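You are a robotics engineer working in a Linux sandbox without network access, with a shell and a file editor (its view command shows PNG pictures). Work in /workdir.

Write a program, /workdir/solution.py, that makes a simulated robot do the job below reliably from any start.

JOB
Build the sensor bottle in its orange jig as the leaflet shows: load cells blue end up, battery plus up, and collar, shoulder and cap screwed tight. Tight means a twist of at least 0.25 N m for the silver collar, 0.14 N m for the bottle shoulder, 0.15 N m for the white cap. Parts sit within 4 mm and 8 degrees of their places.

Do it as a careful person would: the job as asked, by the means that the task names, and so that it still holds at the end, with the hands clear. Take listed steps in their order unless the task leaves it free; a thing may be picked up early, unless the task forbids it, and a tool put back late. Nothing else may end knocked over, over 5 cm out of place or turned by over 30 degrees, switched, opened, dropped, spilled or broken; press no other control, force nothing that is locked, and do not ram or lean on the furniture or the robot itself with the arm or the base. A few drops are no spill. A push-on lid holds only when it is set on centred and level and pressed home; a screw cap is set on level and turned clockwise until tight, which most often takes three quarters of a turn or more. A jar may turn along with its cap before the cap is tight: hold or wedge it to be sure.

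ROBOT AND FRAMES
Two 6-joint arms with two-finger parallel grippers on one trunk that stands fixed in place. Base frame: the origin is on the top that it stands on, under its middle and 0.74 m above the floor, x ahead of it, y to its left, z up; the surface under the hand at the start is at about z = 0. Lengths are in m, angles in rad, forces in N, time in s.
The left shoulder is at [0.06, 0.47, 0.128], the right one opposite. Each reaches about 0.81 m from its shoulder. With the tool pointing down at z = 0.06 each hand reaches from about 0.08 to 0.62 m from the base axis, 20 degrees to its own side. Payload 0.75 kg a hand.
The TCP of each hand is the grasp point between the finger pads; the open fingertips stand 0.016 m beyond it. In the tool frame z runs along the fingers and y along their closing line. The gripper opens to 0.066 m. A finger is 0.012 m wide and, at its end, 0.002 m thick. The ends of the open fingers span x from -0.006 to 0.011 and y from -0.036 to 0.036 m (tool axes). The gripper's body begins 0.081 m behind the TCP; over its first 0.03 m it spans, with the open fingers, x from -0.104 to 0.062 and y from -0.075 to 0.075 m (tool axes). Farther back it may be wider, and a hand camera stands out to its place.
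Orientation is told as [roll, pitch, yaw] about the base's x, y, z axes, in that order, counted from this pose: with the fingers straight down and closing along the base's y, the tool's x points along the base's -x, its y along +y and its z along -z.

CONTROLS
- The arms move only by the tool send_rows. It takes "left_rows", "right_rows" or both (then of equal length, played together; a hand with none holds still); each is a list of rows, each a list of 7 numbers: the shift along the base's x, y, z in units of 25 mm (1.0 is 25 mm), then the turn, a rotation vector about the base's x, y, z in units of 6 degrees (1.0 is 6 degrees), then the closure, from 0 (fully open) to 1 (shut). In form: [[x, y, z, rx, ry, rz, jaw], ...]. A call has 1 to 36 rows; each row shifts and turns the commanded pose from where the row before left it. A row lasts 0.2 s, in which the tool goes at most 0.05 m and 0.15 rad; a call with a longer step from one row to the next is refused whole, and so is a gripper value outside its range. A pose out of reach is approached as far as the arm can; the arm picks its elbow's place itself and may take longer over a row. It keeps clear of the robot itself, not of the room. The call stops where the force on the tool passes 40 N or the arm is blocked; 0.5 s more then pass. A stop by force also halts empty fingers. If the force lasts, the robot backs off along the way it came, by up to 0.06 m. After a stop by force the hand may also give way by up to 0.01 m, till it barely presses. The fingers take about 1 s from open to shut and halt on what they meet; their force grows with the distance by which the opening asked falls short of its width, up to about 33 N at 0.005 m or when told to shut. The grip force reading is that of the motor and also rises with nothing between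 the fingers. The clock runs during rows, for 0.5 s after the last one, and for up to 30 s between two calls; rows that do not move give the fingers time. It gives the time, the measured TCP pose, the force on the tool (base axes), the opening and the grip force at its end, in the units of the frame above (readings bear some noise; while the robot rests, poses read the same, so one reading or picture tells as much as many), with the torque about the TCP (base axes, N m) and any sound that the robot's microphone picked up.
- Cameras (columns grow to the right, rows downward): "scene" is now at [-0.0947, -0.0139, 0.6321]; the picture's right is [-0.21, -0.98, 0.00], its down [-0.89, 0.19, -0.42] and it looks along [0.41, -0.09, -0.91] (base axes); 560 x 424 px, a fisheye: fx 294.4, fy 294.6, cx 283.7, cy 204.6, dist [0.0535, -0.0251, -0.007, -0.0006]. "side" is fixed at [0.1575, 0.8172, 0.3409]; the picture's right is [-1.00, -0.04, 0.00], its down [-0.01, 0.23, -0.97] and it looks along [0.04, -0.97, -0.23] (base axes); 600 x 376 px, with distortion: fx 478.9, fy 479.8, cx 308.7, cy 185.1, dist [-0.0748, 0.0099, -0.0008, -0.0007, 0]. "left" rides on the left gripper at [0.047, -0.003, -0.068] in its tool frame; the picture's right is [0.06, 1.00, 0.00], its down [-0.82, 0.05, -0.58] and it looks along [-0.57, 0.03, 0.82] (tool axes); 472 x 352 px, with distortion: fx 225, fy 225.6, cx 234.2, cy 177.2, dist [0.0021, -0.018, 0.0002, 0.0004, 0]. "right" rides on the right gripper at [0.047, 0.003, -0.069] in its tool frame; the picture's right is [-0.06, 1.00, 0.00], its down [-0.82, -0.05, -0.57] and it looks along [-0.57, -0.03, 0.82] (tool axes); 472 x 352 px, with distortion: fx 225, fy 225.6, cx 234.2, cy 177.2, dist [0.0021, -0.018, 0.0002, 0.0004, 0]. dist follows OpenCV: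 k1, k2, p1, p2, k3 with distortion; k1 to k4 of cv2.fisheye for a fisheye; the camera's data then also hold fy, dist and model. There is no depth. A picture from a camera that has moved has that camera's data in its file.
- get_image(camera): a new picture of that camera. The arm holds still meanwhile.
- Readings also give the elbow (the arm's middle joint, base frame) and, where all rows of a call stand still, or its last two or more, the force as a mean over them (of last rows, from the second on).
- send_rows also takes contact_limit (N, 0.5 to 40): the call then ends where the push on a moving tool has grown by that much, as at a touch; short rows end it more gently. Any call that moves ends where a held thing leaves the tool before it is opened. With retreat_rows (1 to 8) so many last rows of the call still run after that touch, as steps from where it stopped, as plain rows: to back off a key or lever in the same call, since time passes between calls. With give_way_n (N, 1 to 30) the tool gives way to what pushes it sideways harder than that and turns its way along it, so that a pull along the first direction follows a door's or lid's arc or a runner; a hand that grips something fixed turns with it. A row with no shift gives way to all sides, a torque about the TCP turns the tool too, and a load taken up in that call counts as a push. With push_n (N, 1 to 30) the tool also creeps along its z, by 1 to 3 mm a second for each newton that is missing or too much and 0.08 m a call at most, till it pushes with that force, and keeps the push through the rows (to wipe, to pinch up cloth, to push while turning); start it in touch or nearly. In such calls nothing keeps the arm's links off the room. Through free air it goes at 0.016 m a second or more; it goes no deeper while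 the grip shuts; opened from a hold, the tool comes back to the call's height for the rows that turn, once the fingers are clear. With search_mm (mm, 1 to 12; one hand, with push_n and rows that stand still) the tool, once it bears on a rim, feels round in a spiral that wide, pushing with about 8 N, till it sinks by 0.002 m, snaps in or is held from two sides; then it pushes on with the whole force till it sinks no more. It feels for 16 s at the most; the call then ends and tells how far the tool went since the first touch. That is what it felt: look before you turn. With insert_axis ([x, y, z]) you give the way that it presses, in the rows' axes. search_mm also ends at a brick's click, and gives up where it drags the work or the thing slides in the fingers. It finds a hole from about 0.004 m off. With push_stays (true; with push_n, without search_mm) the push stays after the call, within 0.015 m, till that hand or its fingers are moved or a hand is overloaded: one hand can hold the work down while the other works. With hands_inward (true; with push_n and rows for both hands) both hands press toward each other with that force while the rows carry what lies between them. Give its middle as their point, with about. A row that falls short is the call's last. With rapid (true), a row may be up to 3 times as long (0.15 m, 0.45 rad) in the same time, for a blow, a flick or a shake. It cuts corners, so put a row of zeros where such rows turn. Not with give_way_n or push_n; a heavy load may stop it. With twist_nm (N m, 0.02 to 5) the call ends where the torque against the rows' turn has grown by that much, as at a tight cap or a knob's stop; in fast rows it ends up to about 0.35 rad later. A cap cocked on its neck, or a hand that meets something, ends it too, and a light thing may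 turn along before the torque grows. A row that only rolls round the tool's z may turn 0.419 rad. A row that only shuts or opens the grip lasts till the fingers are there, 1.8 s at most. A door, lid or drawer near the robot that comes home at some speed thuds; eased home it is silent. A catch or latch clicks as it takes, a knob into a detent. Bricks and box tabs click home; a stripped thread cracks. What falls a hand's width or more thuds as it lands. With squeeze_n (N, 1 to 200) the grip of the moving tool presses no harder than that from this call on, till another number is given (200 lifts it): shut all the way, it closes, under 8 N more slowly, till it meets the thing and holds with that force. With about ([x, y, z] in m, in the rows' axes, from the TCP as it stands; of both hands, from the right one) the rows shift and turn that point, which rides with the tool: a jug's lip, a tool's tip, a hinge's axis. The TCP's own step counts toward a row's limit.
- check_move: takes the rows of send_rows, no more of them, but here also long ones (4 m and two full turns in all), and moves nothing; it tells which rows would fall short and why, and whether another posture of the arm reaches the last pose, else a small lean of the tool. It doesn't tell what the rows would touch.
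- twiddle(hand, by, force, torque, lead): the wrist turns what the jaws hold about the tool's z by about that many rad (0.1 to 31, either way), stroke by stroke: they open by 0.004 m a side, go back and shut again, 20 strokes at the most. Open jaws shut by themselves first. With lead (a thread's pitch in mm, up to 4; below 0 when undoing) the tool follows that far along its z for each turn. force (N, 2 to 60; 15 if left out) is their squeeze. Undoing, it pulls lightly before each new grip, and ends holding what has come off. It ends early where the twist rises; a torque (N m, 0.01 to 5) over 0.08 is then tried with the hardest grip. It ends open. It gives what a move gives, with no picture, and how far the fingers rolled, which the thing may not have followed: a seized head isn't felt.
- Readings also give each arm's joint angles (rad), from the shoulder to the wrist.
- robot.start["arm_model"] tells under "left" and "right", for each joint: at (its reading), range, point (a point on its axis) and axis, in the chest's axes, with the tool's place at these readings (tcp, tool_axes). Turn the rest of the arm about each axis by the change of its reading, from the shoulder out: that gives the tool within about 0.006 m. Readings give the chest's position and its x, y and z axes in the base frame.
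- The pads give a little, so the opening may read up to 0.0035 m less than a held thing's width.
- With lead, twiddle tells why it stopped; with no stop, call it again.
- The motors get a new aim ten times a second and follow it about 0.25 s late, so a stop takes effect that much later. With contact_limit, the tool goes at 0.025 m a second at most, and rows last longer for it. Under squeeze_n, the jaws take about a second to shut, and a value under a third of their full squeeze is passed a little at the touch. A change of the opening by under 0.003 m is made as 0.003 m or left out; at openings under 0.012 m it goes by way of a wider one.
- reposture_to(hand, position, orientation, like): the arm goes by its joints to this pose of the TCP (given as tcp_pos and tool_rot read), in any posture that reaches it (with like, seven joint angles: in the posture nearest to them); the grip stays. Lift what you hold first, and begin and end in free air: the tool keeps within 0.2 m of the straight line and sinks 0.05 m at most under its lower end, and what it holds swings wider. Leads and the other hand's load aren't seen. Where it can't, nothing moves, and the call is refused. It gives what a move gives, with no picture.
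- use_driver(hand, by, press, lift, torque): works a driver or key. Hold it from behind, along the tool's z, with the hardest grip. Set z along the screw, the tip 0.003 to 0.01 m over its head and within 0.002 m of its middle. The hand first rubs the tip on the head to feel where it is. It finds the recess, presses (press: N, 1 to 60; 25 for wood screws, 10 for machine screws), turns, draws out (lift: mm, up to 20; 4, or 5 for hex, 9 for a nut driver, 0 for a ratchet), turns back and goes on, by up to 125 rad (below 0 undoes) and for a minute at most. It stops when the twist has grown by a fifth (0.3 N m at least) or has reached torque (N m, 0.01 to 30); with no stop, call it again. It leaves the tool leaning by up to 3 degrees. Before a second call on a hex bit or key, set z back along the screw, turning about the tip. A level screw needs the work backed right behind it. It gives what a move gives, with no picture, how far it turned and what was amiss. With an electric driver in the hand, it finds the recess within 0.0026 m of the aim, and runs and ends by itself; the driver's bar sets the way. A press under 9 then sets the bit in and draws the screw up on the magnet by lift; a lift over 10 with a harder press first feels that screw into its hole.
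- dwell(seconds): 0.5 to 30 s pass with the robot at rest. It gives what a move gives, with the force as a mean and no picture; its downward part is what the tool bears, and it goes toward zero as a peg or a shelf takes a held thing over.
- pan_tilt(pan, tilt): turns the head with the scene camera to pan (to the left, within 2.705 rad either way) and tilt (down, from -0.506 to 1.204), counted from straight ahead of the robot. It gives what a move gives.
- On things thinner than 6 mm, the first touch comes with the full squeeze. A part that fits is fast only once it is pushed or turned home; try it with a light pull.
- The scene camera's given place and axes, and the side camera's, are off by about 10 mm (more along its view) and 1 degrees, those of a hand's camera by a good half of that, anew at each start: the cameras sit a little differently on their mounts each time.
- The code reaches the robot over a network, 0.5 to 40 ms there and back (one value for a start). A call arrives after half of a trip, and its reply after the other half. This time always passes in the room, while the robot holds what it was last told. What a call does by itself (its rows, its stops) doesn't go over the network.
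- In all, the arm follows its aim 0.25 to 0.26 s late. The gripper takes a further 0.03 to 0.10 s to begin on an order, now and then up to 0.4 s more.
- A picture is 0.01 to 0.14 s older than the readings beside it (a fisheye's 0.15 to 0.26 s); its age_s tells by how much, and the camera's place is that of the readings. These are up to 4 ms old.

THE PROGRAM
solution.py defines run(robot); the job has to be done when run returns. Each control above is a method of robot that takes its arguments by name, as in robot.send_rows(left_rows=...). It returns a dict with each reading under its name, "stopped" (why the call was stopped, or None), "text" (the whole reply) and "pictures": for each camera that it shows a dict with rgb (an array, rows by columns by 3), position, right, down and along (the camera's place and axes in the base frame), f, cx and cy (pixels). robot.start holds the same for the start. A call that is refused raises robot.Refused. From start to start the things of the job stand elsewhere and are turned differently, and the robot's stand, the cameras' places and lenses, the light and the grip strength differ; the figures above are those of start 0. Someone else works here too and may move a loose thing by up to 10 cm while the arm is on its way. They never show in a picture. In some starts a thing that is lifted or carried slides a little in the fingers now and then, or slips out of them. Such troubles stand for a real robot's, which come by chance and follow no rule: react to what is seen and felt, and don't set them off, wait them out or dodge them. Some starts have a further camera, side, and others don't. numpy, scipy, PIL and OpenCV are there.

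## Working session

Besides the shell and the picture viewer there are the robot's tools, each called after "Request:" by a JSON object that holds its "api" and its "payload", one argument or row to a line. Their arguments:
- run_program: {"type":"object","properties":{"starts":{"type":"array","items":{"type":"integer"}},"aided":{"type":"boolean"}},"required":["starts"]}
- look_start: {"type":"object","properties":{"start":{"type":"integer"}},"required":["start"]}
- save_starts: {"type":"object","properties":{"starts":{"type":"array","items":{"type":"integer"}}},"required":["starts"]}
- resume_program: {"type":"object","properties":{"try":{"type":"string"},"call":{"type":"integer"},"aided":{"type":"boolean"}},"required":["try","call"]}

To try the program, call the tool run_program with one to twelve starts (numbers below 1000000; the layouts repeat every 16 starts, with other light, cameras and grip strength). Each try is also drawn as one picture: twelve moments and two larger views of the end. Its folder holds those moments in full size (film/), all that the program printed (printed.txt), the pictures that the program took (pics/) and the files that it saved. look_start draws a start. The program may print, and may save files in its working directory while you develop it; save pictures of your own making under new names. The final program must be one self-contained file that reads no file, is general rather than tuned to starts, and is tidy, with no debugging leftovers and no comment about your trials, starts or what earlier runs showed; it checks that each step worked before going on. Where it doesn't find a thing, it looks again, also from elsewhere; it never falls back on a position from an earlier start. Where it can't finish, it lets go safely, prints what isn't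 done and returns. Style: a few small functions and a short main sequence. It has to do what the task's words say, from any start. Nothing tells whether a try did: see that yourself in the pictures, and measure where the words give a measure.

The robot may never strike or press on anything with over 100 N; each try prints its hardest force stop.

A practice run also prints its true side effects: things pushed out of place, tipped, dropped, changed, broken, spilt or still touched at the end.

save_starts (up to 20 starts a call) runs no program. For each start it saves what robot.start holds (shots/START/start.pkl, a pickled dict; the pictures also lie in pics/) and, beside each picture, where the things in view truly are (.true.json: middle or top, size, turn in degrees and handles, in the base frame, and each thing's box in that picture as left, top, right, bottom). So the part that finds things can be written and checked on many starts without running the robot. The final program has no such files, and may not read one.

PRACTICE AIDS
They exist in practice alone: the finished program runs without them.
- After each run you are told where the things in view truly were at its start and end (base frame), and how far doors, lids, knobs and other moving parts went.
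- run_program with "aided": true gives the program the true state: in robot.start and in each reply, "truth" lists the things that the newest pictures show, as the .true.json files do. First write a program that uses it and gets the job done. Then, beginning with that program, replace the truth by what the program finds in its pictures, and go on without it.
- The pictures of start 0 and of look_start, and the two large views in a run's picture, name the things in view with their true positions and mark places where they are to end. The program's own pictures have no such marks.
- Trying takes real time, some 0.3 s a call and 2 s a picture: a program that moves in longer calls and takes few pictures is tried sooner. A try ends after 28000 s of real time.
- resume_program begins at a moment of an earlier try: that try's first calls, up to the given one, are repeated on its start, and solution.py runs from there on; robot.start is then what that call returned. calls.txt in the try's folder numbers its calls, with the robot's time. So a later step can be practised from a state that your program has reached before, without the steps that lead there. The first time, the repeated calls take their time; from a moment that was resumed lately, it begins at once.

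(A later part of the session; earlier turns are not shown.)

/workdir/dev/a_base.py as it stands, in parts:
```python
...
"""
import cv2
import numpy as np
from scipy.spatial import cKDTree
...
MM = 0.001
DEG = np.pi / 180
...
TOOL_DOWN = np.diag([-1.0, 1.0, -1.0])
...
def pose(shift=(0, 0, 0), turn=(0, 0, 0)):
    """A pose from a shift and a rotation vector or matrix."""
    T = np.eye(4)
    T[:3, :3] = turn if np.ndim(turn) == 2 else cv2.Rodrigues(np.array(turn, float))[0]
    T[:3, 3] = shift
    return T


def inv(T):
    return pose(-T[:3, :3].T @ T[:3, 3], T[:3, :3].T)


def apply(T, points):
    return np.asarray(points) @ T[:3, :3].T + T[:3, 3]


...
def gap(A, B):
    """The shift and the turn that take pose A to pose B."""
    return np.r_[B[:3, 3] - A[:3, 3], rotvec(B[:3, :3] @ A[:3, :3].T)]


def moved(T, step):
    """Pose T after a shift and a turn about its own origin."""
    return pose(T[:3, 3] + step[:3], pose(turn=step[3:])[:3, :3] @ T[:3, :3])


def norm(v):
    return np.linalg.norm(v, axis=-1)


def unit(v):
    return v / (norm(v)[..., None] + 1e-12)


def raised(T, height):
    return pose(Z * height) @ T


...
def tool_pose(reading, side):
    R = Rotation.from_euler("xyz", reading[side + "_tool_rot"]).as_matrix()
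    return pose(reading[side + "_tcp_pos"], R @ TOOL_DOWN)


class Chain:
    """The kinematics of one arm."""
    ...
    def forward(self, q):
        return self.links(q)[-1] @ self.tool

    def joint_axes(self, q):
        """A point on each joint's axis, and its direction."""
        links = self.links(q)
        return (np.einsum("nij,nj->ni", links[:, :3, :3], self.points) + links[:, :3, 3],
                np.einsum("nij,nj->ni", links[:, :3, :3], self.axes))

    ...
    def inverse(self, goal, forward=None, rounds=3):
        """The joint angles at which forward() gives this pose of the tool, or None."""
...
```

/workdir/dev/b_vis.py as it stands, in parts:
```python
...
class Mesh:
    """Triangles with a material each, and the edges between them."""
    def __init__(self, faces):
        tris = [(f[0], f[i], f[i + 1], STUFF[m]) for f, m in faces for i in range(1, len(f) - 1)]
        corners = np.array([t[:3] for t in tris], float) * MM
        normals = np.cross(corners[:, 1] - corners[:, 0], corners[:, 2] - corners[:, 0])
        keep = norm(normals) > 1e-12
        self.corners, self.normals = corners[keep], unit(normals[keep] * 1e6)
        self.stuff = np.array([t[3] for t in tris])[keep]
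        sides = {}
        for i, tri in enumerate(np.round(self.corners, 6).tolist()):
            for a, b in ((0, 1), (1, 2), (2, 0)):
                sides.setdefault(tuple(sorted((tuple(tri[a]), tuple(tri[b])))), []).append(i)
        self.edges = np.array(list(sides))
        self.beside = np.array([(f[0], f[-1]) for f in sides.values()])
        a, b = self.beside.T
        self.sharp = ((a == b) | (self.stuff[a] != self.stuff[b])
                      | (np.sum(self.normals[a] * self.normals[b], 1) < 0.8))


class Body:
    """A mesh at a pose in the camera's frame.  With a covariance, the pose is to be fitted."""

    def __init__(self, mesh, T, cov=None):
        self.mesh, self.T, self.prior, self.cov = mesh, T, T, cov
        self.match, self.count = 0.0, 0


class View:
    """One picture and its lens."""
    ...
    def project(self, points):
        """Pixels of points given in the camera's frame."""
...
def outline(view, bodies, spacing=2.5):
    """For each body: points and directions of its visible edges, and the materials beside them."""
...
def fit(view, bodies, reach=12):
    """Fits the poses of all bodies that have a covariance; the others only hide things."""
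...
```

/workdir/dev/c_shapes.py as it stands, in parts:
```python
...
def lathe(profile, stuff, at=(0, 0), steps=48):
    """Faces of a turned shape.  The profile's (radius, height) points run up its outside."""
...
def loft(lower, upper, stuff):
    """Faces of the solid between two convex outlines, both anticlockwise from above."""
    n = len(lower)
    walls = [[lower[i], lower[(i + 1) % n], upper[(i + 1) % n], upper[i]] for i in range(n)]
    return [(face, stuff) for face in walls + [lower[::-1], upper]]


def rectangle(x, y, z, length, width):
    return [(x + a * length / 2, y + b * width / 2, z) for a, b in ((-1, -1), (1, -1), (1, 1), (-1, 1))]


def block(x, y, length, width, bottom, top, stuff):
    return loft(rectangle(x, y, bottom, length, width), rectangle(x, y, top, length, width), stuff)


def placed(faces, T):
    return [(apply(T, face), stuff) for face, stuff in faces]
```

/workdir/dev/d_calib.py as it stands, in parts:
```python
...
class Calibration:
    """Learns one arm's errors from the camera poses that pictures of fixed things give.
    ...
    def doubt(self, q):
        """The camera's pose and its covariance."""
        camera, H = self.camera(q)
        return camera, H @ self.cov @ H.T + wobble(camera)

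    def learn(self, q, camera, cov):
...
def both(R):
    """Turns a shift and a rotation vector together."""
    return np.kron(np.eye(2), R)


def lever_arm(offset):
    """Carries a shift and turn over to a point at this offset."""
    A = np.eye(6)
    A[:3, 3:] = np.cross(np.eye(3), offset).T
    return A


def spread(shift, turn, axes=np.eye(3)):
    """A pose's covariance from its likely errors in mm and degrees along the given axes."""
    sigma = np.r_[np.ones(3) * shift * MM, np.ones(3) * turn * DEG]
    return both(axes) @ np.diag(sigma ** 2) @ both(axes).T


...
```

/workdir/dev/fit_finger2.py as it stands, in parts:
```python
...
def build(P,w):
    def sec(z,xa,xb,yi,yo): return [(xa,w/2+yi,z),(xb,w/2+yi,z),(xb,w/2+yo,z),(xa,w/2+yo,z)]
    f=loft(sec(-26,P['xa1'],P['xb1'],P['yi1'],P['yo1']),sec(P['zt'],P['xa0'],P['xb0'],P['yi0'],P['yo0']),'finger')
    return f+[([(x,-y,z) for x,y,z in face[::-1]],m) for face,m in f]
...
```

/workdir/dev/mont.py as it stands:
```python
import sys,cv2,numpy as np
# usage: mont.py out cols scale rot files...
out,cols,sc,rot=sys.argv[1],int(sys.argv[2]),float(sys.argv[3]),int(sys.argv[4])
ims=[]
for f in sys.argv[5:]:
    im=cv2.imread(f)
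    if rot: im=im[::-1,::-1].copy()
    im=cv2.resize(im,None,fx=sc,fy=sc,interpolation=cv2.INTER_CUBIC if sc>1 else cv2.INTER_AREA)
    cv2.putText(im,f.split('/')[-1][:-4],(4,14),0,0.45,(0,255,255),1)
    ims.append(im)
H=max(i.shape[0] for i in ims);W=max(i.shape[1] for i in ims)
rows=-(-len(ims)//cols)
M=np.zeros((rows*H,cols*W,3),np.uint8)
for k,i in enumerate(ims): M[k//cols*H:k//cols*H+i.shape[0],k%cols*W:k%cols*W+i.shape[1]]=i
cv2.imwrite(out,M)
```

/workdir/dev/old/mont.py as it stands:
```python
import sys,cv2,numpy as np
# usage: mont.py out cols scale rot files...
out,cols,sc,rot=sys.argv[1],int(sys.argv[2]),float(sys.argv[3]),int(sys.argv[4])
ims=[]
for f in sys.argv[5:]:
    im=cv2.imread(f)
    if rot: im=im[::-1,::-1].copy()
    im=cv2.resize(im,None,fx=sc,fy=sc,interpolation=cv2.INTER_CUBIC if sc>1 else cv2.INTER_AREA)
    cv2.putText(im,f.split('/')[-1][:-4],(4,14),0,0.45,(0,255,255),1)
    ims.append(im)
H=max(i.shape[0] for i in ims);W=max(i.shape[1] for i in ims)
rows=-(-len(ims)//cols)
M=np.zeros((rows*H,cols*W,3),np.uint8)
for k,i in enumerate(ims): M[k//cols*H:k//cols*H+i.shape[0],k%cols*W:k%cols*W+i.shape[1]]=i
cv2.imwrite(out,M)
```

View /tmp/m.png

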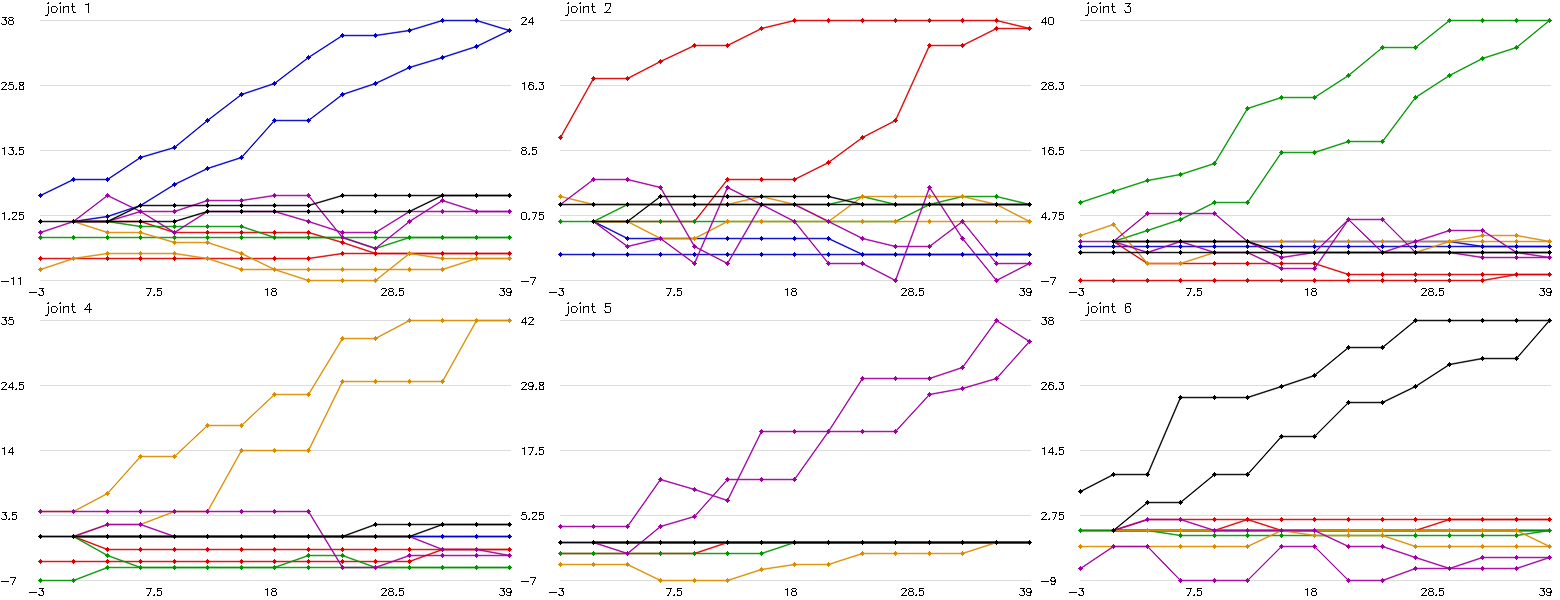

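```bash
cd /workdir; python - <<'E'
s=open('dev/b_vis.py').read()
s=s.replace('''                      | (np.sum(self.normals[a] * self.normals[b], 1) < 0.8))
''','''                      | (np.sum(self.normals[a] * self.normals[b], 1) < 0.8))

    def cloud(self, spacing):
        """Points all over the surface, about so many millimetres apart."""
        a, b, c = self.corners.transpose(1, 0, 2)
        share = np.cumsum(norm(np.cross(b - a, c - a))) / (spacing * MM) ** 2 / 2
        chosen = np.searchsorted(share, np.arange(0.5, share[-1]))
        weights = np.random.default_rng(0).dirichlet([0.7] * 3, len(chosen))
        return np.einsum("ij,ijk->ik", weights, self.corners[chosen])
''')
open('dev/b_vis.py','w').write(s)
E
cat >> dev/c_shapes.py <<'E'


def finger_faces(width):
    """The two fingertips at this opening, in the tool's frame."""
    def section(z, x0, x1, y0, y1):
        return rectangle((x0 + x1) / 2, (width + y0 + y1) / 2, z, x1 - x0, y1 - y0)
    return mirrored(loft(section(-26, -17.4, 16.5, 4.3, 20.3), section(16, -1.6, 8.4, -0.1, 1.4), "finger"))


def knuckle_faces(width):
    return mirrored(block(0, width / 2 + 20, 66, 34, -55, -24, "finger"))


def mirrored(faces):
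    return faces + [([(x, -y, z) for x, y, z in face[::-1]], stuff) for face, stuff in faces]


def pad_faces():
    """A curved black shell on a white spine, whose foot is the tab that goes into the slot."""
    def arc(radius, angle, z):
        return radius * np.cos(angle) - PAD_RADIUS, radius * np.sin(angle), z
    angles, faces = np.linspace(-40, 40, 11) * DEG, block(0, 0, 3.8, 15.9, 0, 90.05, "white")
    for a, b in zip(angles, angles[1:]):
        stave = loft(*([arc(26.3, a, z), arc(30.7, a, z), arc(30.7, b, z), arc(26.3, b, z)]
                       for z in (15.3, 90)), "black")
        faces += [stave[i] for i in (1, 3, 4, 5) + (0,) * bool(a == angles[0]) + (2,) * bool(b == angles[-1])]
    return faces


def frame_faces():
    """The green base with its eight slots, and the tube."""
    faces = lathe([(0, 17.5), (31, 17.5), (31, BASE_TOP), (0, BASE_TOP)], "green")
    faces += lathe([(10.5, BASE_TOP), (10.5, TUBE_TOP), (7.4, TUBE_TOP), (7.4, 100), (0, 100)],
                   ["metal", "metal", "hole", "hole"])
    slots = [(rectangle(CELL_RADIUS, 0, BASE_TOP + 0.02, 8.8, 12.8), "hole"),
             (rectangle(PAD_RADIUS, 0, BASE_TOP + 0.02, 4.3, 16.9), "hole")]
    return faces + [face for turn in QUARTERS for face in placed(slots, turn)]


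def rack_faces():
    faces = block(0, 0, 116, 230, 0, 5, "white")
    for y in RACK_ROWS:
        faces += block(-30, y, 16.4, 20.2, 5, 20, "white") + block(30, y, 15, 30, 5, 20, "white")
    return faces


BASE_TOP, TUBE_TOP, CELL_RADIUS, PAD_RADIUS = 42, 126, 16.65, 25.4
RACK_ROWS = (-82.5, -27.5, 27.5, 82.5)
QUARTERS = [pose(turn=Z * k * 90 * DEG) for k in range(4)]
SHAPES = {
    "jig": block(0, 0, 100.3, 100.3, 0, 5, "orange"),
    "frame": frame_faces(),
    "rack": rack_faces(),
    "stand": block(0, 0, 44, 44, 0, 5, "white") + lathe([(12.2, 5), (12.2, 25), (8.7, 25), (8.7, 5)], "white"),
    "weight": lathe([(0, 0), (7, 0), (7, 111), (0, 111)], "brass"),
    "cell": block(0, 0, 8, 12, 0, 54.4, "metal") + block(0, 0, 8, 12, 54.4, 64, "blue"),
    "pad": pad_faces(),
    "collar": lathe([(0, 0), (30.8, 0), (30.8, 5), (25, 5), (25, 29), (22.5, 29), (22.5, 25.2), (0, 25.2)],
                    "metal"),
    "board": lathe([(0, 0), (22.3, 0), (22.3, 1.8), (15.3, 1.8), (15.3, 13), (12.7, 13), (12.7, 2), (0, 2)],
                   "purple"),
    "battery": lathe([(0, 0), (12.1, 0), (12.1, 21), (9.7, 21), (0, 21)], ["yellow"] * 3 + ["metal"]),
    "shoulder": lathe([(0, 25), (28, 25), (28, 0), (30.8, 0), (30.8, 29.5), (17.4, 58.2), (12.9, 58.2),
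                       (12.9, 79), (0, 79)], "green"),
    "ring": lathe([(14.3, 0), (21.2, 0), (21.2, 8.5), (14.3, 8.5), (14.3, 0)], "teal"),
    "cap": lathe([(0, 0), (16.8, 0), (16.8, 16.7), (0, 16.7)], "white"),
}
E
cat > dev/e_arm.py <<'E'


# ---------------------------------------------------------------- moving an arm

class Setback(Exception):
    """A step did not work out."""


class Arm:
    """One arm.  Each joint trails its command by a dead band, which the moves make up for."""

    BAND = np.array([4.3, 9, 6.5, 5, 2, 5]) / 1000
    ROW = np.r_[[25 * MM] * 3, [6 * DEG] * 3]
    OPEN = 66

    def __init__(self, robot, side):
        self.robot, self.side, self.chain = robot, side, Chain(robot.start, side)
        self.read(robot.start)
        self.lead, self.jaw, self.held = np.zeros(6), 0.0, None
        self.told_mount = inv(tool_pose(robot.start, side)) @ View(robot.start["pictures"][side]).T
        self.calibration = Calibration(self.chain, self.told_mount)

    @property
    def tool(self):
        return self.calibration.tool(self.q)

    def read(self, reply):
        self.reply = reply
        self.q = self.chain.inverse(tool_pose(reply, self.side))
        self.width = reply[self.side + "_gripper_width"] / MM

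    def send(self, aims, pressing=False, **options):
        """Commands these joint angles in turn.  Returns why the arm stopped short, if it did."""
        poses = [self.chain.forward(aim) for aim in [self.q + self.lead, *aims]]
        rows = [[*(gap(a, b) / self.ROW), self.jaw] for a, b in zip(poses, poses[1:])]
        for i in range(0, len(rows), 36):
            self.read(self.robot.send_rows(**{self.side + "_rows": rows[i:i + 36]}, **options))
            if self.reply["stopped"]:
                self.lead = np.zeros(6)
                return self.reply["stopped"]
        self.lead = aims[-1] - self.q
        if not pressing:
            self.lead = np.clip(self.lead, -self.BAND, self.BAND)
        return None

    def follow(self, path, stride=35, **options):
        """Goes through these joint angles, by so many millimetres a row at the most."""
        aims, q, lead = [], self.q, self.lead
        for goal in path:
            lead = np.where(np.abs(goal - q) > 0.001, np.sign(goal - q) * self.BAND, lead)
            rows = int(self.sweep(q, goal) / (stride * MM) * 1.4) + 1
            shares = np.linspace(0, 1, rows + 1)[1:]
            shares = 0.6 * shares + 0.4 * (1 - np.cos(np.pi * shares)) / 2
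            aims += [q + lead + (goal - q) * share for share in shares]
            q = goal
        stopped = self.send(aims, **options)
        if stopped:
            raise Setback(f"the {self.side} arm stopped: {stopped}")

    def sweep(self, a, b):
        """How far the hand travels between two postures; a turn counts as at a 0.27 m radius."""
        poses = [self.chain.forward(q) for q in np.linspace(a, b, 5)]
        steps = [gap(p, q) for p, q in zip(poses, poses[1:])]
        return 4 * max(max(norm(step[:3]), 0.27 * norm(step[3:])) for step in steps)

    def joints(self, goal):
        q = self.calibration.joints(goal)
        if q is None:
            raise Setback(f"out of the {self.side} arm's reach")
        return q

    def go(self, goal, within=1.2, point=np.zeros(3), stride=12, tries=8):
        """Takes the tool straight to this pose, till the given point of it is within so many mm."""
        for _ in range(tries):
            start = self.tool
            step = gap(start, goal)
            if norm(apply(goal, point) - apply(start, point)) < within * MM and norm(step[3:]) < 0.8 * DEG:
                return
            legs = int(norm(step[:3]) / 0.03) + 1
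            self.follow([self.joints(moved(start, step * (i + 1) / legs)) for i in range(legs)], stride)

    def grip(self, width, squeeze=200):
        """Sets the opening in millimetres."""
        self.jaw = float(np.clip(1 - width / self.OPEN, 0, 1))
        self.send([self.q + self.lead] * 3, pressing=True, squeeze_n=squeeze)

    def look(self):
        """A picture from the hand's camera, which is placed where the calibration puts it."""
        view = View(self.robot.get_image(camera=self.side)["pictures"][self.side])
        q = self.chain.inverse(view.T @ inv(self.told_mount))
        self.q, self.lead = q, self.lead + self.q - q
        view.T, view.cov = self.calibration.doubt(q)
        return view

    def finger_bodies(self, cov=None):
        """The fingers as the hand's camera sees them."""
        T = inv(self.calibration.mount)
        return [Body(Mesh(finger_faces(self.width)), T, cov), Body(Mesh(knuckle_faces(self.width)), T)]

    def find_mount(self):
        """Tells from the fingers in the picture where the camera sits on the hand."""
        self.grip(30)
        view, bodies = self.look(), self.finger_bodies(spread(5, 0.6))
        for reach in (25, 10, 4):
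            fit(view, bodies[:1], reach)
        if bodies[0].match < 0.5:
            raise Setback(f"the {self.side} camera does not show the fingers")
        self.calibration = Calibration(self.chain, inv(bodies[0].T))
E
cat dev/fit_finger.py | head -40
```

```text
exec(open('/workdir/dev/tools.py').read())
start,D=pickle.load(open('runs/006_start0/data.pkl','rb'))
def build(P,w):
    F=[]
    def sec(z,xa,xb,yi,yo): return [(xa,w/2+yi,z),(xb,w/2+yi,z),(xb,w/2+yo,z),(xa,w/2+yo,z)]
    f=loft(sec(-26,P['xa1'],P['xb1'],P['yi1'],P['yo1']),sec(P['zt'],P['xa0'],P['xb0'],P['yi0'],P['yo0']),'finger')
    return f+[([(x,-y,z) for x,y,z in face[::-1]],m) for face,m in f]
P=dict(xa0=-5,xb0=5,yi0=0,yo0=2,xa1=-18,xb1=18,yi1=2,yo1=15,zt=16)
def occ(w):
    f=block(0,w/2+14,70,34,-55,-23,'finger')
    return Mesh(f+[([(x,-y,z) for x,y,z in face[::-1]],m) for face,m in f])
items=[]
L=[(r,h,p) for tag,h,r,p in D[:12] if r[h+'_gripper_width']>0.02]
for s in range(16):
    d=pickle.load(open(f'shots/{s}/start.pkl','rb'))
    L+=[(d,h,d['pictures'][h]) for h in ('left','right')]
for r,h,p in L:
    v=View(p); T=inv(v.T)@tool_pose(r,h); w=round(r[h+'_gripper_width']*1000,1)
    b=Body(Mesh(build(P,w)),T,cov(5,0.6)); o=Body(occ(w),T)
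    fit(v,[b],reach=25); fit(v,[b],reach=10); o.T=b.T
    items.append((v,[b,o],w))
bundle(items,build,P,['xa0','xb0','yi0','yo0','xa1','xb1','yi1','yo1','zt'],iters=3,reach=5)
bundle(items,build,P,['xa0','xb0','yi0','yo0','xa1','xb1','yi1','yo1','zt'],iters=3,reach=2)
E=[]
for v,(b,o),w in items:
    e=gap(inv(b.prior),inv(b.T)); E.append(np.r_[e[:3]*1000,e[3:]/DEG]); print(w,round(b.match,2),E[-1])
print(np.mean(E[6:],0),np.std(E[6:],0))
sheet([draw(i[0],i[1],2) for i in (items[0],items[2],items[10],items[15])],2)
```

```bash
cd /workdir; python - <<'E'
s=open('dev/e_arm.py').read()
i=s.index("    def find_mount(")
s=s[:i].rstrip()+"\n"
open('dev/e_arm.py','w').write(s)
s=open('dev/a_base.py').read()
s=s.replace("import cv2\n","from functools import cache\n\nimport cv2\n")
open('dev/a_base.py','w').write(s)
E
cat > dev/f_plan.py <<'E'


# ---------------------------------------------------------------- keeping clear of things

class Thing:
    """Something on the table, and its pose there."""

    def __init__(self, kind, T):
        self.kind, self.T, self.mesh = kind, T, mesh_of(kind)


@cache
def mesh_of(kind):
    return Mesh(SHAPES[kind])


@cache
def cloud_of(kind, spacing):
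    return mesh_of(kind).cloud(spacing)


@cache
def hand_cloud(width):
    """Points on a hand with this opening, and the room that each of them needs."""
    body = block(-21, 0, 166, 150, -111, -81, "finger") + block(-30, 0, 160, 80, -165, -111, "finger")
    body += block(0, 0, 80, 90, -240, -165, "finger") + block(50, 0, 24, 24, -81, -56, "finger")
    knuckles = loft(rectangle(0, width / 2 + 24, -81, 60, 36), rectangle(0, width / 2 + 12.3, -26, 34, 16), "finger")
    clouds = [Mesh(finger_faces(width)).cloud(2.5), Mesh(mirrored(knuckles)).cloud(8), Mesh(body).cloud(16)]
    return np.concatenate(clouds), np.repeat([0, 4 * MM, 8 * MM], [len(cloud) for cloud in clouds])


class Space:
    """What is in one arm's way."""

    def __init__(self, bench, arm, without=None):
        other = bench.other(arm)
        clouds = [apply(t.T, cloud_of(t.kind, SPACING.get(t.kind, 2.5)))
                  for t in bench.things + bench.fixtures if t not in (without, arm.held)]
        clouds.append(apply(other.tool, hand_cloud(other.OPEN)[0]))
        self.arm, self.tree = arm, cKDTree(np.concatenate(clouds))

    def room(self, q, width, load=None):
        """How near the hand, the points that it carries and the forearm come to anything."""
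        points, needs = hand_cloud(round(width))
        if load is not None:
            points, needs = np.r_[points, load], np.r_[needs, np.zeros(len(load))]
        forearm = np.linspace(*self.arm.chain.joint_axes(q)[0][[2, 4]], 8)
        points, needs = apply(self.arm.calibration.tool(q), points), np.r_[needs, [0.04] * 8]
        near = np.r_[self.tree.query(points, distance_upper_bound=0.04)[0],
                     self.tree.query(forearm, distance_upper_bound=0.08)[0]]
        return min(0.03, (np.minimum(near, np.r_[points, forearm][:, 2]) - needs).min())

    def passable(self, a, b, load, ends):
        """Whether the way from posture a to b keeps clear; near the route's ends less room will do."""
        count = int(self.arm.sweep(a, b) / 0.012) + 2
        for q in np.linspace(a, b, count)[np.argsort(np.arange(count) * 0.618 % 1)]:
            tip = self.arm.chain.forward(q)[:3, 3]
            needed = min(0.022, *(0.7 * room + 0.2 * norm(tip - place) for place, room in ends))
            if self.room(q, self.arm.width, load) < needed:
                return False
        return True

    def route(self, goal):
        """Postures that lead the arm to the goal posture without touching anything."""
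        arm, rng = self.arm, np.random.default_rng(0)
        load = apply(arm.held.in_hand, cloud_of(arm.held.kind, 4)) if arm.held else None
        ends = [(arm.chain.forward(q)[:3, 3], self.room(q, arm.width, load)) for q in (arm.q, goal)]
        if self.passable(arm.q, goal, load, ends):
            return [goal]
        exits = [arm.q], [goal]
        for i in range(120):
            found, others = exits[i % 2], exits[1 - i % 2]
            noise = rng.normal(size=6) * [0.2, 0.2, 0.2, 0.2, 0.2, 0.6] * np.clip((i - 5) / 30, 0, 1.5)
            q = found[0] + noise + (0.1 + 0.1 * (i // 2 % 4)) * np.array([0, -1, 0, 0, 0.7, 0])
            q = np.clip(q, LIMITS[0], LIMITS[1])
            if not self.passable(found[0], q, load, ends):
                continue
            found.append(q)
            for other in sorted(others, key=lambda other: norm(other - q))[:3]:
                if self.passable(q, other, load, ends):
                    return [q, other][::1 - 2 * (i % 2)] + [goal]
        raise Setback(f"the {arm.side} arm finds no free way")


LIMITS = np.array([[-1.2, -1.2, 0.42, -2.4, 0.25, -2.85], [2.7, 1.1, 2.75, 2.4, 2.12, 2.85]])
SPACING = {"frame": 1.5, "cell": 1.5, "pad": 2, "rack": 4, "jig": 4, "wall": 12, "mast": 8, "foot": 10}
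SHAPES.update({
    "wall": [([(0, -230, 0), (0, 230, 0), (45, 230, 62), (45, -230, 62)], "white"),
             ([(45, -700, 0), (45, 700, 0), (45, 700, 62), (45, -700, 62)], "white"),
             ([(45, -700, 62), (45, 700, 62), (90, 700, 300), (90, -700, 300)], "white")],
    "mast": lathe([(58, 0), (58, 12), (0, 12)], "black")
    + loft(rectangle(0, 0, 0, 75, 70), rectangle(-190, 0, 600, 60, 55), "black"),
    "foot": lathe([(105, 0), (105, 22), (65, 22), (65, 170), (0, 170)], "black"),
})


def strain(arm, q):
    """How near a posture is to the limits of the joints; None beyond them."""
    if q is None or np.any(q < LIMITS[0]) or np.any(q > LIMITS[1]):
        return None
    left = np.minimum(q - LIMITS[0], LIMITS[1] - q)
    return np.sum(np.clip(1 - left / [0.3, 0.2, 0.3, 1.2, 0.15, 0.8], 0, 1) ** 2) + 0.05 * q[5] ** 2
E
cat > dev/g_job.py <<'E'


# ---------------------------------------------------------------- grips

class Grip:
    """How a kind of part is pinched.  Sizes are in millimetres, angles in degrees."""

    def __init__(self, width, gape, height, tilts, yaws=range(0, 360, 15), finger=(3, 9), off_axis=0):
        self.width, self.gape = width, gape
        self.families = [(abs(tilt - tilts[0]) / 40, [
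            pose(turn=Z * yaw * DEG) @ pose(np.array([off_axis, 0, height]) * MM, -Y * tilt * DEG)
            @ pose(turn=TOOL_DOWN) @ pose(-np.array([finger[0], 0, finger[1]]) * MM) for yaw in yaws])
            for tilt in tilts]


GRIPS = {
    "weight": Grip(14, 30, 104, (10, 0, 20, 30, 40)),
    "cell": Grip(12, 20, 57, (20, 30, 40, 50, 0, -10, -20, -30), (0, 180), (4, 10)),
    "pad": Grip(7.3, 14, 83, (15, 5, 25, 35, 45, -10, -20, -30), (90, 270), (3, 10), 1.7),
    "collar": Grip(50, 66, 17, (0,), finger=(0, 8)),
    "board": Grip(30.6, 46, 9, (0, 10, 20), finger=(2, 12)),
    "battery": Grip(24.2, 40, 16.5, (0, 10, 20), finger=(2, 13)),
    "shoulder": Grip(25.8, 42, 72, (0,), finger=(0, 6)),
    "ring": Grip(42.4, 58, 5, (0, 10, 20), finger=(2, 13.5)),
    "cap": Grip(33.6, 50, 9, (0,), finger=(0, 11)),
}


class Place:
    """Where a part rests, how far it rises to come free, and where it is on its way there."""

    def __init__(self, T, depth, way_out=Z * 0.015, holder=None):
        self.T, self.depth, self.holder = T, depth, holder
        self.hover = raised(T, depth + 0.007)
        self.gate = pose(way_out) @ self.hover


def best_grasp(space, place, grip, grasps):
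    """The cost and the grasp with which the arm is best at ease at this place."""
    arm, rated, best = space.arm, [], (np.inf, None)
    for grasp in grasps:
        postures = []
        for T in (place.gate, place.hover, place.T):
            q = arm.calibration.joints(T @ grasp, 2)
            if strain(arm, q) is None:
                break
            postures.append(q)
        else:
            rated.append((max(strain(arm, q) for q in postures), postures, grasp))
    for cost, postures, grasp in sorted(rated, key=lambda entry: entry[0]):
        if cost >= best[0]:
            break
        rooms = [space.room(q, grip.gape) for q in postures]
        cost += 1.5 * np.exp(-min(rooms) / 0.003) + np.exp(-rooms[0] / 0.01)
        if min(rooms) > 0.7 * MM and cost < best[0]:
            best = cost, grasp
    return best


def plan_carry(bench, part, source, target):
    """The cost, arm and two grasps for taking the part from one place to the other."""
    grip, best = GRIPS[part.kind], (np.inf, None, None, None)
    for arm in bench.arms:
        space = Space(bench, arm, part)
        for cost, grasps in sorted(grip.families, key=lambda family: family[0]):
            if cost >= best[0]:
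                break
            setting, set_grasp = best_grasp(space, target, grip, grasps)
            if cost + setting < best[0]:
                taking, take_grasp = best_grasp(space, source, grip, grasps)
                if cost + setting + taking < best[0]:
                    best = cost + setting + taking, arm, take_grasp, set_grasp
    return best


# ---------------------------------------------------------------- the bench

class Bench:
    """The arms and everything that is known to be on the table."""

    def __init__(self, robot):
        self.robot, self.things = robot, []
        self.arms = [Arm(robot, side) for side in ("left", "right")]
        self.fixtures = [Thing("mast", pose())] + [Thing("foot", pose(arm.chain.shoulder * [1, 1, 0]))
                                                   for arm in self.arms]

    def other(self, arm):
        return self.arms[arm is self.arms[0]]

    def all(self, kind):
        return [thing for thing in self.things if thing.kind == kind]

    def one(self, kind):
        return self.all(kind)[0]

    def travel(self, arm, q):
        arm.follow(Space(self, arm).route(q))

    def park(self, arm):
        if norm(arm.q - PARKED) > 0.1:
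            self.travel(arm, PARKED)

    def see(self, arm, doubts, reach=10, view=None):
        """Fits the given things, whose poses have these covariances, to a new picture."""
        view = view or arm.look()
        if arm.held:
            arm.held.T = view.T @ inv(arm.calibration.mount) @ arm.held.in_hand
        to_camera, bodies = inv(view.T), {}
        turn = both(to_camera[:3, :3])
        for thing in self.things:
            if thing in doubts:
                bodies[thing] = Body(thing.mesh, to_camera @ thing.T, turn @ doubts[thing] @ turn.T)
            elif any(norm((thing.T - other.T)[:2, 3]) < 0.16 for other in doubts):
                bodies[thing] = Body(thing.mesh, to_camera @ thing.T)
        fit(view, [*bodies.values(), *arm.finger_bodies()], reach)
        for body in bodies.values():
            body.place = view.T @ body.T
        return bodies


PARKED = np.array([0.0, -0.35, 1.75, 0, 1.7, 0])


def viewpoints(bench, arm, target, count):
    """Postures, as unlike each other as can be, from which the hand's camera sees this point."""
    space, found = Space(bench, arm), []
    for yaw in range(0, 360, 20):
        for tilt, distance in ((0, 0.24), (20, 0.25), (40, 0.28), (55, 0.32)):
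            R = pose(turn=Z * yaw * DEG) @ pose(turn=-Y * tilt * DEG) @ pose(turn=TOOL_DOWN)
            sight = arm.told_mount[:3, 3] + distance * unit(np.array([-0.3, 0, 1]))
            q = arm.calibration.joints(pose(target) @ R @ pose(-sight), 2)
            if strain(arm, q) is not None and strain(arm, q) < 1 and space.room(q, arm.OPEN) > 0.029:
                found.append((q, tilt))
    if not found:
        return []
    chosen = [min(found, key=lambda entry: strain(arm, entry[0]) + entry[1] / 100)[0]]
    while len(chosen) < min(count, len(found)):
        chosen.append(max(found, key=lambda entry: min(norm(entry[0] - q) for q in chosen) - entry[1] / 100)[0])
    return chosen


def calibrate(bench, arm):
    """Finds where the camera sits on the hand, and the arm's errors, from pictures of the jig."""
    jig, frame = bench.one("jig"), bench.one("frame")
    landmark = Mesh(SHAPES["jig"] + SHAPES["frame"])
    fingers = arm.finger_bodies(spread(5, 0.6))[0]
    sightings = []
    for q in viewpoints(bench, arm, jig.T[:3, 3] + Z * 0.04, 5):
        bench.travel(arm, q)
        view = arm.look()
        for reach in (10, 4) if sightings else (25, 10, 4):
            fit(view, [fingers], reach)
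        fingers.prior, fingers.cov = fingers.T, np.linalg.inv(np.linalg.inv(fingers.cov) + fingers.info / 4)
        body = Body(landmark, inv(view.T) @ jig.T, spread(10, 4))
        for reach in (40, 12, 5):
            fit(view, [body, Body(fingers.mesh, fingers.T)], reach)
        note("calibrate", view, [body, fingers], arm.side, gap(view.T @ body.T, jig.T))
        if body.match > 0.6:
            camera = jig.T @ inv(body.T)
            A = both(camera[:3, :3]) @ lever_arm(-body.T[:3, 3])
            sightings.append((arm.q, camera, 4 * A @ np.linalg.inv(body.info) @ A.T))
            arm.calibration = Calibration(arm.chain, inv(fingers.T))
            for sighting in sightings:
                arm.calibration.learn(*sighting)
    bench.park(arm)


# ---------------------------------------------------------------- taking and setting down

STANDING = spread([6, 6, 1], [0.5, 0.5, 0.5])
IN_SOCKET = spread([4, 4, 1], [5, 5, 6])
IN_FINGERS = spread([2, 2, 1], [4, 4, 3])


def take(bench, arm, part, place, grasp):
    grip = GRIPS[part.kind]
    bench.park(bench.other(arm))
    arm.grip(grip.gape)
    bench.travel(arm, arm.joints(place.gate @ grasp))
    doubt = IN_SOCKET if place.holder else STANDING
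    for reach, height in ((20, 0.018), (6, 0)):
        body = bench.see(arm, {part: doubt}, reach)[part]
        part.T = body.place
        arm.go(raised(part.T, height) @ grasp)
    arm.grip(0)
    part.in_hand, arm.held = inv(arm.tool) @ part.T, part
    part.in_hand = pose(-Y * (part.in_hand @ inv(inv(grasp)))[1, 3]) @ part.in_hand
    part.in_hand = inv(grasp)
    note("gripped", None, None, arm.width)
    arm.go(pose(place.gate[:3, 3] - place.T[:3, 3]) @ arm.tool, 4)
    check_hold(bench, arm)


def check_hold(bench, arm):
    part = arm.held
    body = bench.see(arm, {part: IN_FINGERS}, 8)[part]
    note("in hand", None, None, gap(part.T, body.place))
    part.in_hand = arm.calibration.mount @ body.T
E
cat > dev/z_debug.py <<'E'


# ================================================================ development hooks
import pickle, time, os
np.set_printoptions(precision=1, suppress=True, linewidth=200)
DBG = dict(calls=0, n=0, t0=time.time(), truth=None)
LOG = open("log.txt", "w")
def fmt(a):
    if isinstance(a, np.ndarray) and a.shape == (6,): return "[%s mm %s deg]" % (np.round(a[:3] / MM, 1), np.round(a[3:] / DEG, 1))
    if isinstance(a, (float, np.floating)): return "%.2f" % a
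    return str(a)
def log(*a):
    LOG.write("%4d " % DBG["calls"] + " ".join(fmt(x) for x in a) + "\n"); LOG.flush()
def overlay(view, bodies, sc=2):
    im = np.clip(255 * (np.clip(view.rgb, 0, 255) / 255) ** 0.8, 0, 255).astype(np.uint8)[..., ::-1]
    im = cv2.resize(im, None, fx=sc, fy=sc, interpolation=cv2.INTER_CUBIC)
    for k, (b, e) in enumerate([x for x in zip(bodies, outline(view, bodies, 4)) if x[1] is not None]):
        for u in view.project(apply(b.T, e[0])) if len(e[0]) else []:
            u = (u + .5) * sc - .5
            cv2.circle(im, (int(round(u[0])), int(round(u[1]))), 1, [(0, 255, 255), (255, 0, 255), (255, 255, 0), (0, 0, 255)][k % 4], -1)
    return im if view.fisheye else im[::-1, ::-1].copy()
def note(tag, view=None, bodies=None, *a):
    if view is not None:
        os.makedirs("ov", exist_ok=True)
        cv2.imwrite("ov/%04d.jpg" % DBG["calls"], overlay(view, bodies))
        a = a + tuple("%.2f/%d" % (b.match, b.count) for b in bodies if b.cov is not None)
    log(tag, *a)
class Spy:
    def __init__(self, robot):
        self.robot, self.start, self.Refused = robot, robot.start, robot.Refused
        DBG["truth"] = robot.start.get("truth")
    def __getattr__(self, name):
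        if name.startswith("__"): raise AttributeError(name)
        f = getattr(self.robot, name)
        def call(**kw):
            r = f(**kw); DBG["calls"] += 1
            if name == "get_image" and r.get("truth"): DBG["truth"] = r["truth"]
            if r.get("stopped"): log("STOPPED", name, r["stopped"])
            return r
        return call
def truth(word, near=None):
    T = DBG["truth"] or []
    T = T["things"] if isinstance(T, dict) else T
    L = [t for t in T if word in t["name"]]
    if near is not None: L = sorted(L, key=lambda t: norm(np.array(t["centre"]) - near))[:1]
    return [(t["centre"], t.get("yaw"), t.get("tilt")) for t in L]
_see = Bench.see
def see_logged(self, arm, doubts, reach=10, view=None):
    view = view or arm.look()
    bodies = _see(self, arm, doubts, reach, view)
    note("see", view, [*bodies.values(), *arm.finger_bodies()], *[x for t, b in bodies.items() if b.cov is not None for x in (t.kind, gap(view.T @ b.prior, b.place))])
    return bodies
Bench.see = see_logged
def checkpoint(bench, tag):
    robot = bench.robot
    bench.robot = None
    for a in bench.arms: a.robot = None
    def plain(x):
        if isinstance(x, (Thing, Arm, Calibration, Chain, Bench, Place)):
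            if id(x) not in ids:
                ids[id(x)] = len(objs); objs.append(None)
                objs[ids[id(x)]] = (type(x).__name__, {k: plain(v) for k, v in x.__dict__.items() if k != "mesh"})
            return ("@", ids[id(x)])
        if isinstance(x, list): return [plain(v) for v in x]
        return x
    ids, objs = {}, []
    plain(bench)
    pickle.dump((DBG["calls"], objs), open("state_%s.pkl" % tag, "wb"))
    bench.robot = robot
    for a in bench.arms: a.robot = robot
    log("=== checkpoint", tag, "real %.0f s" % (time.time() - DBG["t0"]))
def restore(path, robot):
    DBG["calls"], objs = pickle.load(open(path, "rb"))
    made = [globals()[n].__new__(globals()[n]) for n, _ in objs]
    def live(x):
        if isinstance(x, tuple) and len(x) == 2 and isinstance(x[0], str) and x[0] == "@": return made[x[1]]
        if isinstance(x, list): return [live(v) for v in x]
        return x
    for m, (n, d) in zip(made, objs):
        m.__dict__.update({k: live(v) for k, v in d.items()})
        if n == "Thing": m.mesh = mesh_of(m.kind)
        if n in ("Arm", "Bench"): m.robot = robot
    return made[0]
def from_truth(bench, T):
    T = T["things"] if isinstance(T, dict) else T
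    get = lambda w: [t for t in T if w in t["name"]][0]
    S = pose(np.r_[get("weight")["centre"][:2], 0] - np.array([0.065, -0.105, 0]))
    bench.things += [Thing("jig", S), Thing("frame", S), Thing("rack", S @ pose([0, .215, 0])), Thing("stand", S @ pose([.065, -.105, 0])), Thing("weight", S @ pose([.065, -.105, .006]))]
    for y in RACK_ROWS:
        bench.things += [Thing("cell", S @ pose([-.03, .215 + y * MM, .006])), Thing("pad", S @ pose([.03, .215 + y * MM, .006], -Y * 3 * DEG) @ pose(turn=Z * np.pi))]
    for k in ("collar", "board", "battery", "ring", "cap"):
        bench.things.append(Thing(k, pose(np.r_[get(k)["centre"][:2], 0])))
    t = get("shoulder")
    bench.things.append(Thing("shoulder", pose(t["centre"], Z * (t["yaw"] + 90) * DEG) @ pose(turn=Y * 109 * DEG) @ pose([0, 0, -0.0395])))
    bench.fixtures.append(Thing("wall", S @ pose([0.195, 0.04, 0])))
E
cat > dev/t1.py <<'E'

def tip_log(arm, tag):
    T = arm.tool @ arm.held.in_hand if arm.held else arm.tool
    log(tag, "foot", (T[:3, 3] - DBG["S"][:3, 3]) / MM, "lean", T[:2, 2] / DEG, "F", arm.reply[arm.side + "_force"], "w", arm.width)

def try_insert(bench, part, source, target):
    t0 = time.time()
    cost, arm, g0, g1 = plan_carry(bench, part, source, target)
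    log("plan", part.kind, cost, arm.side, "%.1f s" % (time.time() - t0))
    take(bench, arm, part, source, g0)
    part.in_hand = part.in_hand @ g0 @ inv(g1) if part.kind != "pad" else part.in_hand
    bench.travel(arm, arm.joints(target.gate @ inv(part.in_hand)))
    check_hold(bench, arm)
    arm.go(target.hover @ inv(part.in_hand), point=part.in_hand[:3, 3])
    frame = bench.one("frame")
    b = bench.see(arm, {frame: spread([2, 2, 0.7], [0.4, 0.4, 1]), part: spread([1, 1, 0.5], [1, 1, 1])}, 6)
    part.in_hand = arm.calibration.mount @ b[part].T
    seat = b[frame].place @ inv(frame.T) @ target.T
    arm.go(raised(seat, target.depth + 0.002) @ inv(part.in_hand), 0.7, part.in_hand[:3, 3])
    log("seat", (seat[:3, 3] - DBG["S"][:3, 3]) / MM)
    tip_log(arm, "hover")
    bench.see(arm, {frame: spread([2, 2, 0.7], [0.4, 0.4, 1]), part: spread([1, 1, 0.5], [1, 1, 1])}, 6)
    return arm, seat

def run(robot):
    robot = Spy(robot)
    bench = Bench(robot)
    from_truth(bench, robot.start["truth"])
    S = DBG["S"] = bench.one("jig").T
    for arm in bench.arms: bench.park(arm)
    for arm in bench.arms: calibrate(bench, arm)
    checkpoint(bench, "calibrated")
    part = bench.one("weight")
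    arm, seat = try_insert(bench, part, Place(part.T, 0.019, holder=bench.one("stand")), Place(raised(S, 0.036), 0.09))
    checkpoint(bench, "weight_hover")
E
cat > dev/build.sh <<'E'
#!/bin/bash
# build.sh [extra files]
cd /workdir/dev; cat a_*.py b_*.py c_*.py d_*.py e_*.py f_*.py g_*.py $(ls h_*.py i_*.py j_*.py 2>/dev/null) "$@" > /workdir/solution.py
python -m py_compile /workdir/solution.py
E
chmod +x dev/build.sh; dev/build.sh z_debug.py t1.py
```

```text
(no output)
```

Request:
{"api": "run_program", "payload": {
  "starts": [0],
  "aided": true
}}

```text
start 0: the program ran to its end; ended at 127 s after 58 calls; force stops 0; side effects: sb weight is still touched; picture: runs/009_start0/film.png
truly, at the start (base frame, m): load cell middle [0.225, 0.277, 0.038], turned 0.0 degrees; black grip pad middle [0.281, 0.277, 0.051], turned 180.0 degrees; load cell middle [0.225, 0.222, 0.038], turned 0.0 degrees; black grip pad middle [0.281, 0.222, 0.051], turned 180.0 degrees; load cell middle [0.225, 0.167, 0.038], turned 0.0 degrees; black grip pad middle [0.281, 0.167, 0.051], turned 180.0 degrees; load cell middle [0.225, 0.112, 0.038], turned 0.0 degrees; black grip pad middle [0.281, 0.112, 0.051], turned 180.0 degrees; brass weight middle [0.32, -0.125, 0.062], turned -90.0 degrees; purple sensor board middle [0.304, -0.31, 0.007], turned -175.0 degrees; yellow battery middle [0.205, -0.256, 0.011], turned 74.0 degrees; teal light ring middle [0.118, -0.112, 0.005], turned 55.0 degrees; silver collar middle [0.147, 0.007, 0.015], turned 7.0 degrees; bottle shoulder middle [0.362, -0.014, 0.025], turned 66.0 degrees; white cap middle [0.192, -0.125, 0.009], turned -129.0 degrees; bottle frame middle [0.255, -0.02, 0.066], turned -90.0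 degrees
truly, at the end (base frame, m): load cell middle [0.225, 0.277, 0.038], turned 0.0 degrees; black grip pad middle [0.281, 0.277, 0.051], turned 180.0 degrees; load cell middle [0.225, 0.222, 0.038], turned 0.0 degrees; black grip pad middle [0.281, 0.222, 0.051], turned 180.0 degrees; load cell middle [0.225, 0.167, 0.038], turned 0.0 degrees; black grip pad middle [0.281, 0.167, 0.051], turned 180.0 degrees; load cell middle [0.225, 0.112, 0.038], turned 0.0 degrees; black grip pad middle [0.281, 0.112, 0.051], turned 180.0 degrees; brass weight middle [0.255, -0.02, 0.183], turned -75.0 degrees; purple sensor board middle [0.304, -0.31, 0.007], turned -175.0 degrees; yellow battery middle [0.205, -0.256, 0.011], turned 74.0 degrees; teal light ring middle [0.118, -0.112, 0.005], turned 55.0 degrees; silver collar middle [0.147, 0.007, 0.015], turned 7.0 degrees; bottle shoulder middle [0.362, -0.014, 0.025], turned 66.0 degrees; white cap middle [0.192, -0.125, 0.009], turned -129.0 degrees; bottle frame middle [0.255, -0.02, 0.066], turned -90.0 degrees
truly, parts that move: oscilloscope scale knob turns from 0 (shut) to 270 (open) degrees: 0 at the start, 0 to 0 on the way, 0 at the end
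```

```bash
cd /workdir; cat runs/009_start0/log.txt; ls runs/009_start0 runs/009_start0/ov; python dev/mont.py /tmp/m.png 3 0.65 0 $(ls runs/009_start0/ov/*.jpg | tail -6)
```

```text
   4 calibrate left [[-5.1 16.2  1.4] mm [ 1.2  0.9 -1.4] deg] 0.89/319 0.67/222
   6 calibrate left [[-0.5  4.3  0. ] mm [-0. -0. -0.] deg] 0.74/186 0.48/160
   8 calibrate left [[-0.8  2.7  0.7] mm [ 0.4 -0.6  0.1] deg] 0.73/203 0.64/212
  10 calibrate left [[-1.2 -0.1 -0.4] mm [ 0.  -0.1  0.3] deg] 0.91/332 0.66/226
  13 calibrate left [[-0.2  0.9 -0.2] mm [0.4 0.  0.1] deg] 0.88/334 0.67/271
  16 calibrate right [[  7.7 -12.6  -6.4] mm [-2.3  0.2 -0.2] deg] 0.90/345 0.52/228
  18 calibrate right [[-4.5  4.8  6.7] mm [0.8 0.1 1.3] deg] 0.78/222 0.45/196
  21 calibrate right [[ 3.3 -3.1  0.5] mm [ 0.4  0.  -0. ] deg] 0.90/390 0.50/198
  24 calibrate right [[ 0.4 -0.  -0.8] mm [ 0.3 -0.2 -0.1] deg] 0.89/354 0.53/232
  27 calibrate right [[-1.4 -0.9  1.1] mm [0.6 1.  0.4] deg] 0.75/260 0.44/177
  28 === checkpoint calibrated real 63 s
  28 plan weight 0.20 right 0.9 s
  32 see weight [[0.6 0.3 0. ] mm [ 0.3 -0.2  0.5] deg] 0.80/37
  35 see weight [[-0.5 -0.2  0.3] mm [-0.1  0.2  0.1] deg] 0.78/51
  40 gripped 12.90
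  42 see weight [[ 0.4  0.4 -0.1] mm [ 0.8 -0.8 -0. ] deg] 0.81/66
  42 in hand [[ 0.4  0.4 -0.1] mm [ 0.8 -0.8 -0. ] deg]
  44 see weight [[-0.4 -1.   0.1] mm [-0.5  0.2 -0.1] deg] 0.86/71
  44 in hand [[-0.4 -1.   0.1] mm [-0.5  0.2 -0.1] deg]
  49 see frame [[ 0.2 -0.7 -0.2] mm [0.2 0.  0.1] deg] weight [[-0.1 -0.1  0.1] mm [-0.  0. -0.] deg] 0.86/154 0.86/73
  57 seat [ 0.2 -0.8 35.8]
  57 hover foot [ -0.9  -0.7 127.6] lean [ 0.3 -0.2] F [-4.0, -8.6, -6.4] w 12.90
  58 see frame [[ 0.2 -0.7 -0.2] mm [ 0.3 -0.1  0.1] deg] weight [[-0.  0.  0.] mm [ 0.  0. -0.] deg] 0.87/167 0.85/71
  58 === checkpoint weight_hover real 87 s
runs/009_start0:
calls.txt
film
film.png
log.txt
ov
pics
printed.txt
solution.py
state_calibrated.pkl
state_weight_hover.pkl

runs/009_start0/ov:
0004.jpg
0006.jpg
0008.jpg
0010.jpg
0013.jpg
0016.jpg
0018.jpg
0021.jpg
0024.jpg
0027.jpg
0032.jpg
0035.jpg
0042.jpg
0044.jpg
0049.jpg
0058.jpg
```

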